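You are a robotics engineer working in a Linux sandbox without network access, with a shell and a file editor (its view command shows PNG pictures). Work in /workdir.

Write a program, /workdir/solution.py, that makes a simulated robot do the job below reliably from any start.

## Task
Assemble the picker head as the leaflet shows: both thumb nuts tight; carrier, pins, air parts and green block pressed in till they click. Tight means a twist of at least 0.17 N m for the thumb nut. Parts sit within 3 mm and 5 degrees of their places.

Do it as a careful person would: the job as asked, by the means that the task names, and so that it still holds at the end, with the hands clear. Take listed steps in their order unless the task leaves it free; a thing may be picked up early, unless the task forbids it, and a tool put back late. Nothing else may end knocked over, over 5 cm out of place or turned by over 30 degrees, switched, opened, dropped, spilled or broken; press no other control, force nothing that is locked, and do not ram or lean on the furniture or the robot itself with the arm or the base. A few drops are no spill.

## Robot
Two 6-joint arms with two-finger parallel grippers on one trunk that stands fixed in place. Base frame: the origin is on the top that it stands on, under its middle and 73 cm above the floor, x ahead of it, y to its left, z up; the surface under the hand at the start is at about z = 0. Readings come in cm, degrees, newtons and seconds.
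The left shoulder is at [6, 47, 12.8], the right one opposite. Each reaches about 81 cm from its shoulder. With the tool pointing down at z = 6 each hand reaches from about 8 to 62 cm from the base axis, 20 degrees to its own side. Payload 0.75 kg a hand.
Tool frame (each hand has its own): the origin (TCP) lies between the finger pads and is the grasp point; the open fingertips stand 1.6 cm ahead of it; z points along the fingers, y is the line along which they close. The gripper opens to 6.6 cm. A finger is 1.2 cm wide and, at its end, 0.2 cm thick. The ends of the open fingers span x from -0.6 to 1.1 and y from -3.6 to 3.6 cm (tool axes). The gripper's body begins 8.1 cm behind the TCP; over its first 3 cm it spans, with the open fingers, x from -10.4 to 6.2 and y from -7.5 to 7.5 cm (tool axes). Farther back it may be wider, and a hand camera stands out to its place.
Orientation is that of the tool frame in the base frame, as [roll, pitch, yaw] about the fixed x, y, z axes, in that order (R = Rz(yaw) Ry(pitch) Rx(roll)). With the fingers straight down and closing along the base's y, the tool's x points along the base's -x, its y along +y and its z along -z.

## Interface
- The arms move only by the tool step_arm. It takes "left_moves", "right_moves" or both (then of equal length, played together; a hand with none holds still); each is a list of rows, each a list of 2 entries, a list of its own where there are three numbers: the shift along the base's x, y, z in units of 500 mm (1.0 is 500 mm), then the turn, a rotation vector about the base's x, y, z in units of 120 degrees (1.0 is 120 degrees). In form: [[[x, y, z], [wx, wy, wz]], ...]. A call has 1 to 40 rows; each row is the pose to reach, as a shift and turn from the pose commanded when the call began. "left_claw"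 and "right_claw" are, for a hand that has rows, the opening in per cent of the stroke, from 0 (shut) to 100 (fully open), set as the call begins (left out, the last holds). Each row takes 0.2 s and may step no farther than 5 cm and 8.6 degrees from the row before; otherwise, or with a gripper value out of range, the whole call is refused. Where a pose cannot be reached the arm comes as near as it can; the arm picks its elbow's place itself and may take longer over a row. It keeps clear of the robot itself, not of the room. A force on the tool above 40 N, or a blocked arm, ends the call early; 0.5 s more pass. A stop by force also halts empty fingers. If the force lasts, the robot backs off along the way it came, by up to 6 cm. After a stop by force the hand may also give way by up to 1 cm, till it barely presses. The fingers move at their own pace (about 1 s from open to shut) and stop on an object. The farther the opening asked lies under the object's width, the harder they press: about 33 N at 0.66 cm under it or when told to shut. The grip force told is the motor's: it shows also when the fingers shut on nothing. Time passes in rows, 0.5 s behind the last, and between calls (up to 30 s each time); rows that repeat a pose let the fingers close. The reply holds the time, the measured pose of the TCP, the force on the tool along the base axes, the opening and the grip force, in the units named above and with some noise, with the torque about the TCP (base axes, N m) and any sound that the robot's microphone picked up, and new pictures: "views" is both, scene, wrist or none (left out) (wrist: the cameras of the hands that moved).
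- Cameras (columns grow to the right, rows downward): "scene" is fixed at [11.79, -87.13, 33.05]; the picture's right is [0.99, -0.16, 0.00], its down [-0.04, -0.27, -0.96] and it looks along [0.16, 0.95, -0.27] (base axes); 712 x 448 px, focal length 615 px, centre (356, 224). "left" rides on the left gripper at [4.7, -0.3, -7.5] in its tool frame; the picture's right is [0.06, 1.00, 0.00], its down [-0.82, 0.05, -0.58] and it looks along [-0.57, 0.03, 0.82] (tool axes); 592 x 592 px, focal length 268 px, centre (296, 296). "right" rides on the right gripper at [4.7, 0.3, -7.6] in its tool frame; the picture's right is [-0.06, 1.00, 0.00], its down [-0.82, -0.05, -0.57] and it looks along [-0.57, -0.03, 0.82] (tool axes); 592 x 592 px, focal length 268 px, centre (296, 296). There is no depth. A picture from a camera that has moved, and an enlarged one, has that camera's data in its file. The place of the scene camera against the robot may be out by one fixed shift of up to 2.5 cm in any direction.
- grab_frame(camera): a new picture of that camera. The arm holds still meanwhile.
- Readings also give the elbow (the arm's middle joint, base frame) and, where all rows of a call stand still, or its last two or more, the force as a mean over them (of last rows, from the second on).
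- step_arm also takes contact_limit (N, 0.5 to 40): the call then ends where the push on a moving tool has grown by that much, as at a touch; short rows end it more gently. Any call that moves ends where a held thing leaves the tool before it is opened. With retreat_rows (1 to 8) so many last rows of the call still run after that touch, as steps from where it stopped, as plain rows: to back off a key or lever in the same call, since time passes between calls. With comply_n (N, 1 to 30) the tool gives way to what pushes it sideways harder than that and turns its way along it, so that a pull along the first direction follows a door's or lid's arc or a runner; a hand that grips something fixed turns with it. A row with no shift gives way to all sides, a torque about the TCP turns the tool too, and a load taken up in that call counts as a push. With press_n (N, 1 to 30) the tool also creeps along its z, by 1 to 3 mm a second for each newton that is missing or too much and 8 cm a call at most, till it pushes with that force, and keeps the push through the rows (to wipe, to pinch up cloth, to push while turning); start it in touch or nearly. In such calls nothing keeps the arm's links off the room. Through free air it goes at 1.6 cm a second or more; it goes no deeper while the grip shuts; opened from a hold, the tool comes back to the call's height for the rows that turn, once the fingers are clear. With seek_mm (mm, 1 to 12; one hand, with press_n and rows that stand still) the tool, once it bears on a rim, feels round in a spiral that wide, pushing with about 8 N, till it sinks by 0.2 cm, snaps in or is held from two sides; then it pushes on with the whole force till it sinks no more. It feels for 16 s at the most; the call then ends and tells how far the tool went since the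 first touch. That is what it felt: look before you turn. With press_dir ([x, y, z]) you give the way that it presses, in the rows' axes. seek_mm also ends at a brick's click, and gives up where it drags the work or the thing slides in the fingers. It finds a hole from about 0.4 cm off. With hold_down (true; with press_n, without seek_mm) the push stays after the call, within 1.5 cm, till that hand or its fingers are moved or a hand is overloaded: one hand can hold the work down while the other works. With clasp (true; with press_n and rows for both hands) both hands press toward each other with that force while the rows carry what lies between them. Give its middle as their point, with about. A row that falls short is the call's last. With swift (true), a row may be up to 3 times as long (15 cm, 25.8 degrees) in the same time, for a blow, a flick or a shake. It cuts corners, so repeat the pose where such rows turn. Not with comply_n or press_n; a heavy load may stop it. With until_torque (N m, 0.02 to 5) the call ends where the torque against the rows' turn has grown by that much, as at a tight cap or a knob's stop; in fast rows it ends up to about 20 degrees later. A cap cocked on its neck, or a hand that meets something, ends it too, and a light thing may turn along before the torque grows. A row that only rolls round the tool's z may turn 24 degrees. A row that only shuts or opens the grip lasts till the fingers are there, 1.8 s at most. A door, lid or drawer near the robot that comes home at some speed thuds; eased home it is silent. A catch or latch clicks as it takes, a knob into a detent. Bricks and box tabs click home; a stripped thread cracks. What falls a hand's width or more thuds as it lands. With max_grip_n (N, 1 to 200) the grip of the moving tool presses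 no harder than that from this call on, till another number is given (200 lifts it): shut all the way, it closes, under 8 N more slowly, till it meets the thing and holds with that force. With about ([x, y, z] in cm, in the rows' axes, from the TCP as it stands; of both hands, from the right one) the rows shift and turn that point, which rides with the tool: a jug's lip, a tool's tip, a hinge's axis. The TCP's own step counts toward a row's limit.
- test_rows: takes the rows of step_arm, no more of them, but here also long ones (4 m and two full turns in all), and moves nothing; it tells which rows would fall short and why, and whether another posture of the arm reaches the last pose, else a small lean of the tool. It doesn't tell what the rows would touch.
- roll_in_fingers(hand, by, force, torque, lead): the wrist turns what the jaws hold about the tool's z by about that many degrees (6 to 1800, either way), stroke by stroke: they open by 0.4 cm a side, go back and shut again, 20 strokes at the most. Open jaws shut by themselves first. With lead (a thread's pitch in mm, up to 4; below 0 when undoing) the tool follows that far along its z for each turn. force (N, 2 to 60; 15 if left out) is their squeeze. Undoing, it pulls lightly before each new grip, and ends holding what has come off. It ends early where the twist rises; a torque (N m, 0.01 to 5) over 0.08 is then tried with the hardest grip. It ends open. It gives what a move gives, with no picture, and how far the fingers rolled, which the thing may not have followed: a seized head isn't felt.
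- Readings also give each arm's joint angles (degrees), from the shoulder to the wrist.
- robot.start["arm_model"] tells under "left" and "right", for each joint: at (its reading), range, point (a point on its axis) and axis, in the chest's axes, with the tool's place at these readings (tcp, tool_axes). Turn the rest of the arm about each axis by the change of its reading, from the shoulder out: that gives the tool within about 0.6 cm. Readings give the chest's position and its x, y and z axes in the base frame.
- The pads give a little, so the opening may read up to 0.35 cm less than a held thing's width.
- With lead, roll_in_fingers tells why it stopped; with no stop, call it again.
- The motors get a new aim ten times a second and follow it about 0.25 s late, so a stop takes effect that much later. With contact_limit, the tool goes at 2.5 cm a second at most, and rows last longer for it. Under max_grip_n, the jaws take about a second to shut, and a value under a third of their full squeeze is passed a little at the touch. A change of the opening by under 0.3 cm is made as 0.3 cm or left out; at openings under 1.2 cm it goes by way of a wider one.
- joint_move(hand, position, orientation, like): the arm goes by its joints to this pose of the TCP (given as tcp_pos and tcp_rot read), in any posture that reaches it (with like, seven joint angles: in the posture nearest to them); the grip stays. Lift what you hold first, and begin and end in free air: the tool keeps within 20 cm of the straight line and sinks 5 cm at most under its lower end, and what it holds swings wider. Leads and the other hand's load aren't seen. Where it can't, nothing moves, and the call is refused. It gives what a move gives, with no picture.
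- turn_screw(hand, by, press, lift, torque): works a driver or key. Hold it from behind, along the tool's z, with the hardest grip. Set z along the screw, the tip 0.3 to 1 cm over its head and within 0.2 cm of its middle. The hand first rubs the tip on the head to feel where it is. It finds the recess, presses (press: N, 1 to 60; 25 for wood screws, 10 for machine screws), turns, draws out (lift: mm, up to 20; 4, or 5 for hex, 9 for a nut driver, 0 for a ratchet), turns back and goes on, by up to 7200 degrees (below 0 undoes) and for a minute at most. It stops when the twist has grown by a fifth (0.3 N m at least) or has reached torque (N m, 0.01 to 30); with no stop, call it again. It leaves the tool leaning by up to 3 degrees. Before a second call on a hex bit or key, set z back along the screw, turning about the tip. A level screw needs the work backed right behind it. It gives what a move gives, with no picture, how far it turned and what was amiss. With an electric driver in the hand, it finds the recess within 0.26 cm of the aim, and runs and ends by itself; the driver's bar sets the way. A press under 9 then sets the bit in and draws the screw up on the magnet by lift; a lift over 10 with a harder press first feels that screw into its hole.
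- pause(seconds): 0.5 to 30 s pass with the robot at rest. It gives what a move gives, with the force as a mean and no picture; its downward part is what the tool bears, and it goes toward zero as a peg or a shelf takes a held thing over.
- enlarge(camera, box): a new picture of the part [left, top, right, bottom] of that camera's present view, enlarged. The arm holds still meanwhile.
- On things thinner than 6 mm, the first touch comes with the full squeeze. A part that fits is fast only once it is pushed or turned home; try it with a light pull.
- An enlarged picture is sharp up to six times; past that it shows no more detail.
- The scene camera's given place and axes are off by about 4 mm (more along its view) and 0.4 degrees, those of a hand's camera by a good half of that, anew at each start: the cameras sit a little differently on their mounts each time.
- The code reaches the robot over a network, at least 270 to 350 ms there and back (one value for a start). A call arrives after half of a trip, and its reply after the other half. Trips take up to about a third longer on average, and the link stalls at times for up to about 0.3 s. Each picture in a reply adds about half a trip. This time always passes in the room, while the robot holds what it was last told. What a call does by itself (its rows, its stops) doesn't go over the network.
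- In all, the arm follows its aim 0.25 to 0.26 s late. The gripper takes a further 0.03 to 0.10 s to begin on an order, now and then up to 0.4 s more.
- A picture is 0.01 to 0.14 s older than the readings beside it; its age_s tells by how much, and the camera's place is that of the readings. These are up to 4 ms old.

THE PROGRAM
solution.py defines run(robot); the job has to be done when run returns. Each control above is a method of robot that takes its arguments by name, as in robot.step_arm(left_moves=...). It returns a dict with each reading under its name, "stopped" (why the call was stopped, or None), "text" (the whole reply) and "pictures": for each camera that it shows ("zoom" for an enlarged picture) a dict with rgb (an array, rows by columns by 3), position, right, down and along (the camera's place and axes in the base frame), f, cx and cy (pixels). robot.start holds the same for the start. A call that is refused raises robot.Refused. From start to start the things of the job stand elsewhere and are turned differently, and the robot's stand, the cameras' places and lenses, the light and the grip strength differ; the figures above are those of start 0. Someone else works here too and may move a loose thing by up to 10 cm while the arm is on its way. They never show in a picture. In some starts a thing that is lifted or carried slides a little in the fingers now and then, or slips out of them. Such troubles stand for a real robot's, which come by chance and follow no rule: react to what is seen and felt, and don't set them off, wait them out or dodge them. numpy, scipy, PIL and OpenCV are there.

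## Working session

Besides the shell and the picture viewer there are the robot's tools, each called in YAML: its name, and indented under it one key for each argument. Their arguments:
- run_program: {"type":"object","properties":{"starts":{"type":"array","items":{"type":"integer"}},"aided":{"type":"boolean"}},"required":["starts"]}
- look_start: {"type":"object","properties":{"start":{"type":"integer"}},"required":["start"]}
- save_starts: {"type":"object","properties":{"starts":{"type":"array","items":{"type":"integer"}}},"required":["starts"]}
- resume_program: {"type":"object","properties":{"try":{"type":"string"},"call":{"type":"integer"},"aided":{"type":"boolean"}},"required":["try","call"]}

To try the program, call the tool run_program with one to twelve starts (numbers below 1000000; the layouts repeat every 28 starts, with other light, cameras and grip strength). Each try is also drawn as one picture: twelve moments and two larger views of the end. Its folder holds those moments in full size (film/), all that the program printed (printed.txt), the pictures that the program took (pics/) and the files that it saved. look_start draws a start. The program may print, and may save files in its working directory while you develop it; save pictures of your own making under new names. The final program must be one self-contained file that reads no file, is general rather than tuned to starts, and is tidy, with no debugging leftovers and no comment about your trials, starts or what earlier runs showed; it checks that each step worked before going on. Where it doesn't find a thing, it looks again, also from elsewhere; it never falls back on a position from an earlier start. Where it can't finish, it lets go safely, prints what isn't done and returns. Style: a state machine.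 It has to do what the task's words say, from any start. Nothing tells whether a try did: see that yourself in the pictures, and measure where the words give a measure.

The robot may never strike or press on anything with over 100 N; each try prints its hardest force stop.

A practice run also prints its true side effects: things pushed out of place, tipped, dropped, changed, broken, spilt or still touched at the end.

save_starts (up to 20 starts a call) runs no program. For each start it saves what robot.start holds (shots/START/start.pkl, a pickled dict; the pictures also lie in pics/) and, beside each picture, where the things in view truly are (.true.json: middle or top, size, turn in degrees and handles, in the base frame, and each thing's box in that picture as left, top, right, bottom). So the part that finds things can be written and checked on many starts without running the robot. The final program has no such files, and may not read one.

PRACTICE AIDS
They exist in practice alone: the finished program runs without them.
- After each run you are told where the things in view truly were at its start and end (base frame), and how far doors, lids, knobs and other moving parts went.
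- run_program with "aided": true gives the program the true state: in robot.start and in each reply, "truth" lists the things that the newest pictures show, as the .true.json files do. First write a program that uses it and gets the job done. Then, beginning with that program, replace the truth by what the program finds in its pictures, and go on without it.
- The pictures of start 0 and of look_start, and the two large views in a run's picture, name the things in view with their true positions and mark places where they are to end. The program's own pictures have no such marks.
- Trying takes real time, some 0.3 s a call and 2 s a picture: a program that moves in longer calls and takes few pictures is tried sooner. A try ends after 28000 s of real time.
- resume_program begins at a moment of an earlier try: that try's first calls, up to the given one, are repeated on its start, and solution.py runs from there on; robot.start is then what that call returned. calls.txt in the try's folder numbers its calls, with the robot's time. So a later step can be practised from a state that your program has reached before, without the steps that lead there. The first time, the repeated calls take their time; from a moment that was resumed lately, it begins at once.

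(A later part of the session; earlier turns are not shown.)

run_program:
  starts: [23,24,25,26,27]

```text
start 23: the program ran to its end; ended at 1932 s after 848 calls; force stops 0; side effects: none; picture: runs/054_start23/film.png
truly, at the start (base frame, cm): insulating plate middle [37.8, 30.5, 2.0], turned -90.0 degrees; cylinder block middle [8.3, 15.8, 2.3], turned -113.0 degrees; return spring middle [7.9, 5.3, 1.1], turned 136.0 degrees; brass piston middle [22.1, 21.1, 3.5], turned 107.0 degrees; end plate middle [29.4, 30.5, 2.0], turned -90.0 degrees; code reader middle [25.7, -12.6, 3.4], turned 85.0 degrees; thumb nut middle [14.4, 11.7, 1.2], turned -86.0 degrees; thumb nut middle [24.0, -23.1, 1.2], turned 0.0 degrees; pin carrier middle [14.4, -6.9, 1.2], turned 54.0 degrees; gripper pin middle [38.5, -8.0, 3.6], turned -90.0 degrees; gripper pin middle [38.5, -11.0, 3.6], turned -90.0 degrees; gripper pin middle [38.5, -14.0, 3.6], turned -90.0 degrees; gripper pin middle [38.5, -17.0, 3.6], turned -90.0 degrees; air fitting middle [31.9, -4.4, 1.5], turned 53.0 degrees; air silencer middle [24.6, -0.6, 1.5], turned -144.0 degrees; terminal block middle [17.7, -23.0, 1.2], turned -119.0 degrees
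truly, at the end (base frame, cm): insulating plate middle [32.5, 9.0, 3.0], turned -90.0 degrees; cylinder block middle [32.5, 9.1, 5.7], turned 90.0 degrees; brass piston middle [32.4, 9.1, 9.1], turned 29.0 degrees; end plate middle [32.5, 9.1, 8.4], turned -90.0 degrees; code reader middle [35.1, 17.1, 4.0], turned 90.0 degrees; thumb nut middle [32.5, 13.5, 9.6], turned 146.0 degrees; thumb nut middle [32.5, 4.5, 9.6], turned 84.0 degrees; pin carrier middle [32.4, 9.1, 12.0], turned 0.0 degrees; gripper pin middle [33.7, 10.3, 14.6], turned -107.0 degrees; gripper pin middle [31.2, 10.3, 14.6], turned -120.0 degrees; gripper pin middle [33.7, 7.8, 14.5], turned -106.0 degrees; gripper pin middle [31.2, 7.8, 14.5], turned -119.0 degrees; air fitting middle [28.9, 16.8, 3.5], turned 138.0 degrees; air silencer middle [28.9, 1.2, 3.5], turned 60.0 degrees; terminal block middle [35.0, 0.8, 3.3], turned -91.0 degrees; yellow towel middle [24.5, -37.6, 2.7], its own corners [[16.9, -30.6, 0.7], [25.3, -39.8, 0.3], [30.8, -49.4, 0.3], [19.0, -33.6, 2.7]], 21% lying open
The picker head is assembled.

start 24: the program ran to its end; ended at 1846 s after 761 calls; force stops 0; side effects: none; picture: runs/054_start24/film.png
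truly, at the start (base frame, cm): insulating plate middle [42.8, 20.5, 2.0], turned -90.0 degrees; cylinder block middle [26.0, 20.5, 3.1], turned -90.0 degrees; return spring middle [18.2, -4.1, 1.1], turned -93.0 degrees; brass piston middle [14.3, 14.4, 2.7], turned 84.0 degrees; end plate middle [34.4, 20.5, 2.0], turned -90.0 degrees; code reader middle [39.8, -21.3, 3.4], turned 106.0 degrees; thumb nut middle [28.5, -7.3, 1.6], turned 72.0 degrees; thumb nut middle [39.5, -14.1, 1.6], turned 53.0 degrees; pin carrier middle [30.5, -23.4, 2.0], turned 27.0 degrees; gripper pin middle [43.5, -18.0, 3.6], turned -90.0 degrees; gripper pin middle [43.5, -21.0, 3.6], turned -90.0 degrees; gripper pin middle [43.5, -24.0, 3.6], turned -90.0 degrees; gripper pin middle [43.5, -27.0, 3.6], turned -90.0 degrees; air fitting middle [22.8, -12.6, 1.5], turned 89.0 degrees; air silencer middle [49.5, -20.0, 0.7], turned -44.0 degrees; terminal block middle [27.1, -29.1, 1.6], turned -62.0 degrees
truly, at the end (base frame, cm): insulating plate middle [37.5, -1.1, 3.0], turned 90.0 degrees; cylinder block middle [37.5, -1.1, 5.7], turned -90.0 degrees; brass piston middle [37.5, -1.1, 9.1], turned -127.0 degrees; end plate middle [37.5, -1.1, 8.4], turned 90.0 degrees; code reader middle [40.1, 7.2, 4.0], turned 90.0 degrees; thumb nut middle [37.5, 3.5, 9.6], turned 5.0 degrees; thumb nut middle [37.5, -5.5, 9.6], turned -162.0 degrees; pin carrier middle [37.5, -1.1, 12.0], turned -90.0 degrees; gripper pin middle [36.2, 0.1, 14.6], turned -135.0 degrees; gripper pin middle [38.7, -2.4, 14.5], turned -15.0 degrees; gripper pin middle [36.2, -2.3, 14.5], turned -31.0 degrees; gripper pin middle [38.7, 0.1, 14.6], turned -75.0 degrees; air fitting middle [33.9, 6.8, 3.5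], turned 86.0 degrees; air silencer middle [33.9, -8.8, 3.5], turned 2.0 degrees; terminal block middle [40.1, -9.2, 3.3], turned -90.0 degrees; yellow towel middle [29.5, -47.5, 2.7], its own corners [[21.9, -40.5, 0.7], [30.3, -49.8, 0.3], [35.8, -59.4, 0.3], [24.0, -43.6, 2.7]], 21% lying open
The picker head is assembled.

start 25: the program ran to its end; ended at 1749 s after 756 calls; force stops 0; side effects: none; picture: runs/054_start25/film.png
truly, at the start (base frame, cm): insulating plate middle [42.8, 35.5, 2.0], turned -90.0 degrees; cylinder block middle [16.2, 22.6, 2.3], turned -97.0 degrees; return spring middle [18.3, 12.9, 1.1], turned -90.0 degrees; brass piston middle [27.4, 31.1, 3.5], turned -99.0 degrees; end plate middle [34.4, 35.5, 2.0], turned -90.0 degrees; code reader middle [44.3, -16.3, 3.4], turned 111.0 degrees; thumb nut middle [28.0, 10.0, 1.6], turned 104.0 degrees; thumb nut middle [25.5, 6.0, 1.6], turned -90.0 degrees; pin carrier middle [19.4, -14.1, 1.2], turned 61.0 degrees; gripper pin middle [43.5, -3.0, 3.6], turned -90.0 degrees; gripper pin middle [43.5, -6.0, 3.6], turned -90.0 degrees; gripper pin middle [43.5, -9.0, 3.6], turned -90.0 degrees; gripper pin middle [43.5, -12.0, 3.6], turned -90.0 degrees; air fitting middle [39.0, -1.3, 1.5], turned -30.0 degrees; air silencer middle [27.9, -2.6, 1.5], turned 132.0 degrees; terminal block middle [19.3, -3.5, 1.1], turned -180.0 degrees
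truly, at the end (base frame, cm): insulating plate middle [37.4, 14.0, 3.0], turned -90.0 degrees; cylinder block middle [37.5, 14.0, 5.7], turned 90.0 degrees; brass piston middle [37.4, 14.1, 9.1], turned -121.0 degrees; end plate middle [37.4, 14.0, 8.4], turned -90.0 degrees; code reader middle [40.0, 22.2, 4.0], turned -90.0 degrees; thumb nut middle [37.5, 9.5, 9.6], turned 46.0 degrees; thumb nut middle [37.5, 18.5, 9.6], turned 165.0 degrees; pin carrier middle [37.4, 14.1, 12.0], turned 0.0 degrees; gripper pin middle [38.7, 15.3, 14.6], turned -15.0 degrees; gripper pin middle [36.2, 15.3, 14.6], turned -121.0 degrees; gripper pin middle [38.7, 12.8, 14.5], turned -121.0 degrees; gripper pin middle [36.2, 12.8, 14.5], turned -121.0 degrees; air fitting middle [33.9, 21.8, 3.5], turned -41.0 degrees; air silencer middle [33.9, 6.2, 3.5], turned 90.0 degrees; terminal block middle [40.1, 5.8, 3.3], turned -89.0 degrees; yellow towel middle [29.5, -32.5, 2.7], its own corners [[21.9, -25.5, 0.7], [30.3, -34.8, 0.3], [35.8, -44.4, 0.3], [24.0, -28.6, 2.7]], 21% lying open
thumb nut: stopped in row 5 (left hand): the held thing left the tool; the commanded pose is now the measured one
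The picker head is assembled.

start 26: the program ran to its end; ended at 1993 s after 835 calls; force stops 0; side effects: none; picture: runs/054_start26/film.png
truly, at the start (base frame, cm): insulating plate middle [42.8, 30.5, 2.0], turned -90.0 degrees; cylinder block middle [17.6, 31.6, 2.8], turned -15.0 degrees; return spring middle [16.1, 10.0, 1.1], turned 90.0 degrees; brass piston middle [14.0, 2.7, 2.7], turned -152.0 degrees; end plate middle [34.4, 30.5, 2.0], turned -90.0 degrees; code reader middle [50.1, -1.3, 1.5], turned -90.0 degrees; thumb nut middle [13.3, 17.7, 0.8], turned 153.0 degrees; thumb nut middle [48.6, -16.0, 1.2], turned -90.0 degrees; pin carrier middle [22.1, -14.2, 2.0], turned 171.0 degrees; gripper pin middle [43.5, -8.0, 3.6], turned -90.0 degrees; gripper pin middle [43.5, -11.0, 3.6], turned -90.0 degrees; gripper pin middle [43.5, -14.0, 3.6], turned -90.0 degrees; gripper pin middle [43.5, -17.0, 3.6], turned -90.0 degrees; air fitting middle [31.7, -20.5, 1.5], turned -34.0 degrees; air silencer middle [39.3, -12.6, 1.5], turned -36.0 degrees; terminal block middle [24.0, -20.6, 1.6], turned -20.0 degrees
truly, at the end (base frame, cm): insulating plate middle [37.5, 9.1, 3.0], turned 90.0 degrees; cylinder block middle [37.5, 9.1, 5.7], turned -90.0 degrees; brass piston middle [37.5, 9.1, 9.1], turned -109.0 degrees; end plate middle [37.5, 9.0, 8.4], turned 89.0 degrees; code reader middle [40.2, 17.2, 4.0], turned -90.0 degrees; thumb nut middle [37.5, 4.6, 9.6], turned -85.0 degrees; thumb nut middle [37.5, 13.6, 9.6], turned -59.0 degrees; pin carrier middle [37.5, 9.1, 12.0], turned 180.0 degrees; gripper pin middle [38.8, 10.3, 14.6], turned -133.0 degrees; gripper pin middle [36.3, 10.3, 14.6], turned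 -120.0 degrees; gripper pin middle [38.7, 7.8, 14.5], turned -120.0 degrees; gripper pin middle [36.2, 7.8, 14.5], turned -120.0 degrees; air fitting middle [33.9, 16.9, 3.5], turned 115.0 degrees; air silencer middle [33.9, 1.3, 3.5], turned 179.0 degrees; terminal block middle [40.0, 0.9, 3.3], turned -90.0 degrees; yellow towel middle [29.5, -37.5, 2.7], its own corners [[21.9, -30.5, 0.7], [30.3, -39.8, 0.3], [35.8, -49.4, 0.3], [24.0, -33.6, 2.7]], 21% lying open
The picker head is assembled.

start 27: the program ran to its end; ended at 2122 s after 861 calls; force stops 0; side effects: none; picture: runs/054_start27/film.png
truly, at the start (base frame, cm): insulating plate middle [42.8, 20.5, 2.0], turned -90.0 degrees; cylinder block middle [26.0, 20.5, 3.1], turned -90.0 degrees; return spring middle [25.3, 5.7, 1.9], turned -52.0 degrees; brass piston middle [14.1, 11.8, 2.7], turned -24.0 degrees; end plate middle [34.4, 20.5, 2.0], turned -90.0 degrees; code reader middle [51.1, -29.6, 1.2], turned -141.0 degrees; thumb nut middle [16.8, 11.6, 0.8], turned -59.0 degrees; thumb nut middle [22.3, -34.2, 1.2], turned 0.0 degrees; pin carrier middle [19.1, -21.6, 1.4], turned 116.0 degrees; gripper pin middle [43.5, -18.0, 3.6], turned -90.0 degrees; gripper pin middle [43.5, -21.0, 3.6], turned -90.0 degrees; gripper pin middle [43.5, -24.0, 3.6], turned -90.0 degrees; gripper pin middle [43.5, -27.0, 3.6], turned -90.0 degrees; air fitting middle [30.4, -26.1, 1.5], turned -127.0 degrees; air silencer middle [30.5, -31.9, 1.4], turned -173.0 degrees; terminal block middle [28.5, -15.8, 1.6], turned -1.0 degrees
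truly, at the end (base frame, cm): insulating plate middle [37.4, -1.0, 3.0], turned 90.0 degrees; cylinder block middle [37.5, -1.1, 5.7], turned -90.0 degrees; brass piston middle [37.5, -1.1, 9.1], turned 37.0 degrees; end plate middle [37.5, -1.1, 8.4], turned 90.0 degrees; code reader middle [40.0, 7.1, 4.0], turned 90.0 degrees; thumb nut middle [37.5, -5.5, 9.6], turned -113.0 degrees; thumb nut middle [37.5, 3.5, 9.6], turned -157.0 degrees; pin carrier middle [37.5, -1.1, 12.0], turned 0.0 degrees; gripper pin middle [36.3, 0.1, 14.5], turned -152.0 degrees; gripper pin middle [38.8, -2.4, 14.6], turned 30.0 degrees; gripper pin middle [36.3, -2.3, 14.6], turned -136.0 degrees; gripper pin middle [38.8, 0.1, 14.5], turned -75.0 degrees; air fitting middle [33.9, 6.8, 3.5], turned 88.0 degrees; air silencer middle [33.9, -8.8, 3.5], turned 170.0 degrees; terminal block middle [40.0, -9.2, 3.3], turned -89.0 degrees; yellow towel middle [29.5, -47.6, 2.7], its own corners [[21.9, -40.6, 0.7], [30.3, -49.8, 0.3], [35.8, -59.4, 0.3], [24.0, -43.6, 2.7]], 21% lying open
cylinder block: stopped in row 7 (left hand): the held thing left the tool; the commanded pose is now the measured one
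The picker head is assembled.
```

View /workdir/runs/054_start27/film.png

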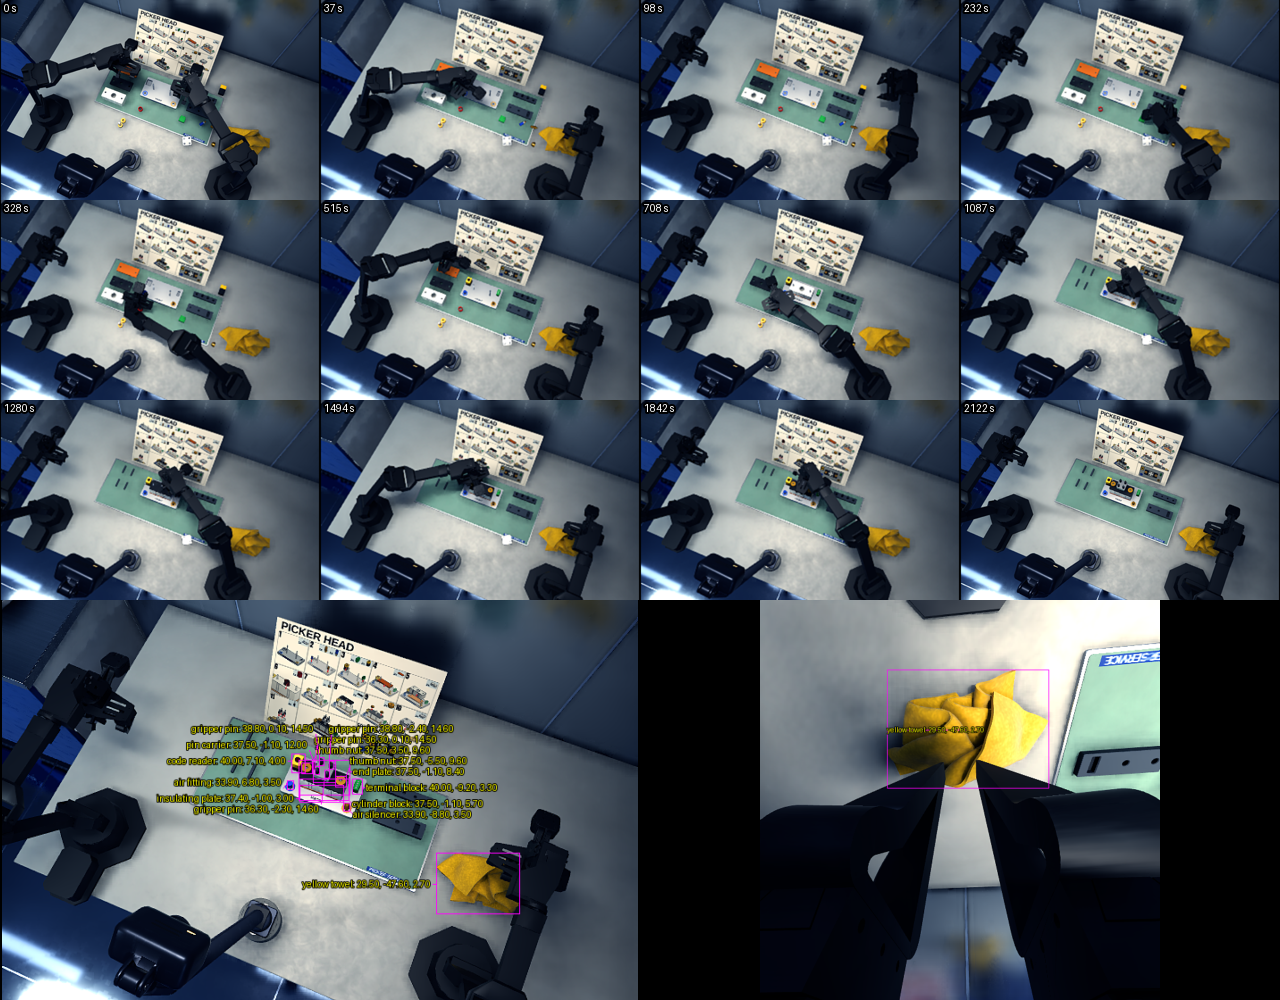

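```bash
cd /workdir; for d in runs/053_start* runs/054_start*; do echo "== $d"; cat $d/printed.txt; done; ls runs/054_start27; ls runs/054_start27/film; tail -5 runs/054_start27/calls.txt
```

```text
== runs/053_start18
The picker head is assembled.
== runs/053_start19
air silencer: it is not where it was
insulating plate: stopped in row 8 (left hand): the held thing left the tool; the commanded pose is now the measured one
The picker head is assembled.
== runs/053_start20
The picker head is assembled.
== runs/053_start21
air silencer: the hand has no room at the seat
air silencer: it had to be laid aside
The picker head is assembled.
== runs/053_start22
thumb nut: it is not where it was
The picker head is assembled.
== runs/054_start23
The picker head is assembled.
== runs/054_start24
The picker head is assembled.
== runs/054_start25
thumb nut: stopped in row 5 (left hand): the held thing left the tool; the commanded pose is now the measured one
The picker head is assembled.
== runs/054_start26
The picker head is assembled.
== runs/054_start27
cylinder block: stopped in row 7 (left hand): the held thing left the tool; the commanded pose is now the measured one
The picker head is assembled.
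calls.txt
film
film.png
pics
printed.txt
solution.py
00_0s.png
01_37s.png
02_98s.png
03_232s.png
04_328s.png
05_515s.png
06_708s.png
07_1087s.png
08_1280s.png
09_1494s.png
10_1842s.png
11_2122s.png
857 2112.2 s step_arm
858 2115.0 s step_arm
859 2115.4 s grab_frame
860 2116.0 s enlarge
861 2121.7 s step_arm
```

```bash
cd /workdir; python - <<'E'
import glob,os
from PIL import Image, ImageDraw
ds=sorted(glob.glob('runs/053_start*'))+sorted(glob.glob('runs/054_start*'))
for d in ds[:1]:
    print(sorted(os.listdir(d+'/pics'))[-12:], len(os.listdir(d+'/pics')))
W=Image.new('RGB',(5*400,2*400))
for i,d in enumerate(ds):
    ps=sorted(glob.glob(d+'/pics/*.png'),key=lambda p:int(os.path.basename(p).split('_')[0]))
    print(d,[os.path.basename(p) for p in ps[-3:]])
    im=Image.open(ps[-1]).convert('RGB'); im.thumbnail((400,400))
    ImageDraw.Draw(im).text((4,4),d[-7:],fill=(255,0,255))
    W.paste(im,((i%5)*400,(i//5)*400))
W.save('/tmp/ends.png')
E
head -30 runs/054_start27/calls.txt; grep -n -i "def \|^class " solution.py | sed -n 1,400p | tail -90
```

```text
['911_right.json', '911_right.png', '912_zoom.json', '912_zoom.png', '913_left.json', '913_left.png', '914_zoom.json', '914_zoom.png', '919_left.json', '919_left.png', '920_zoom.json', '920_zoom.png'] 432
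runs/053_start18 ['914_zoom.png', '919_left.png', '920_zoom.png']
runs/053_start19 ['894_zoom.png', '899_left.png', '900_zoom.png']
runs/053_start20 ['812_zoom.png', '817_left.png', '818_zoom.png']
runs/053_start21 ['903_zoom.png', '908_left.png', '909_zoom.png']
runs/053_start22 ['848_zoom.png', '853_left.png', '854_zoom.png']
runs/054_start23 ['900_zoom.png', '905_left.png', '906_zoom.png']
runs/054_start24 ['813_zoom.png', '818_left.png', '819_zoom.png']
runs/054_start25 ['806_zoom.png', '811_left.png', '812_zoom.png']
runs/054_start26 ['887_zoom.png', '892_left.png', '893_zoom.png']
runs/054_start27 ['914_zoom.png', '919_left.png', '920_zoom.png']
1 3.9 s step_arm
2 6.4 s step_arm
3 6.8 s grab_frame
4 10.6 s step_arm
5 12.3 s step_arm
6 12.7 s grab_frame
7 13.3 s enlarge
8 13.9 s grab_frame
9 17.4 s step_arm
10 19.1 s step_arm
11 19.5 s grab_frame
12 20.1 s enlarge
13 20.6 s grab_frame
14 25.4 s step_arm
15 31.5 s step_arm
16 33.2 s step_arm
17 33.6 s grab_frame
18 34.1 s enlarge
19 34.7 s grab_frame
20 37.2 s step_arm
21 38.9 s step_arm
22 39.4 s grab_frame
23 39.9 s enlarge
24 40.5 s grab_frame
25 43.8 s step_arm
26 44.2 s grab_frame
27 47.0 s step_arm
28 47.4 s grab_frame
29 50.1 s step_arm
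30 50.5 s grab_frame
1699:def strain(q):
1708:def tool_down(yaw, tilt=0.0):
1713:def joint_path(arm, stops):
1721:def raised(arm, tool, height):
1731:def waypoints(arm, goal):
1742:def clear_path(world, arm, goal, held=None, in_hand=None):
1750:    def room(q):
1759:    def is_clear(a, b):
1778:def viewpoints(world, arms, point, distance, avoid=(), slant=15):
1804:def grips_of(kind):
1824:def screw_stroke(arm, seat):
1844:def steadying_grip(world, arm, host):
1861:def upright_pose(world, part, tip, opening, travel):
1875:def free_spots(world, part):
1892:def rolled(kind, t, direction):
1900:class Leg:
1903:    def __init__(self, part, arm, pick, opening, width, place, end, final, cost):
1908:class Planner:
1915:    def __init__(self, world, part, seat, set_down_cost, banned, holder=None):
1933:    def _add_held(self, arm):
1943:    def _add(self, poses, hover, skew_limit):
1968:    def _add_spots(self):
1977:    def _check(self, option):
1990:    def _cheapest(self):
1992:        def least(index, values, size):
2012:    def _solve(self):
2021:    def first_leg(self):
2045:def nudge(attempt):
2050:class Seat:
2057:    def __init__(self, kind, x, y, foot, entry, drop=0.0, tilt=45, fastening=None, host=None):
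2063:    def pose(self):
2068:    def mouth(self):
2071:    def miss(self, t):
2075:    def takes(self, t, slack):
2080:    def has_entered(self, t):
2085:def leaflet_seats():
2102:class Job:
2105:    def __init__(self, robot):
2110:    def take_up(self, seat):
2115:    def run(self, state):
2126:    def failed(self, reason, then):
2136:    def travel(self, arm, target):
2148:    def park(self, arm):
2152:    def go_and_see(self, point, distance, arms=None, avoid=(), slant=15):
2161:    def scan(self, points):
2165:    def recognised(self, part):
2179:    def examined(self, part, slant=25):
2185:    def candidates(self):
2193:    def start(self):
2205:    def calibrate(self):
2217:    def survey(self):
2228:    def choose(self):
2235:    def search(self):
2255:    def pick_out(self, views):
2266:    def steady(self):
2273:    def hold_level(self, arm, seat):
2300:    def free_helper(self):
2314:    def plan(self):
2333:    def approach(self):
2339:    def grasp(self):
2358:    def grips_part(self):
2361:    def miss(self):
2365:    def lift_clear(self):
2372:    def tool_for(self, end, height=0.0):
2376:    def look_at_held(self, point):
2389:    def carry(self):
2400:    def set_down(self):
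2415:    def lay_aside(self):
2419:    def put_away(self):
2432:    def lay_down(self, tool):
2443:    def let_go(self):
2455:    def align(self):
2469:    def insert(self):
2486:    def lower_to(self, height, slack=0.5):
2500:    def push_home(self, lowest, over, rim=np.inf):
2514:    def press(self):
2526:    def tamp(self):
2541:    def screw(self):
2563:    def regrip_nut(self, stroke):
2574:    def tighten(self, stroke):
2586:    def release(self):
2591:    def verify(self):
2616:    def verify_spring(self):
2630:    def pull_out(self):
2639:    def accept(self, t):
2648:    def recover(self):
2661:    def give_up(self):
2669:    def finish(self):
2681:    def report(self):
2687:def run(robot):
```

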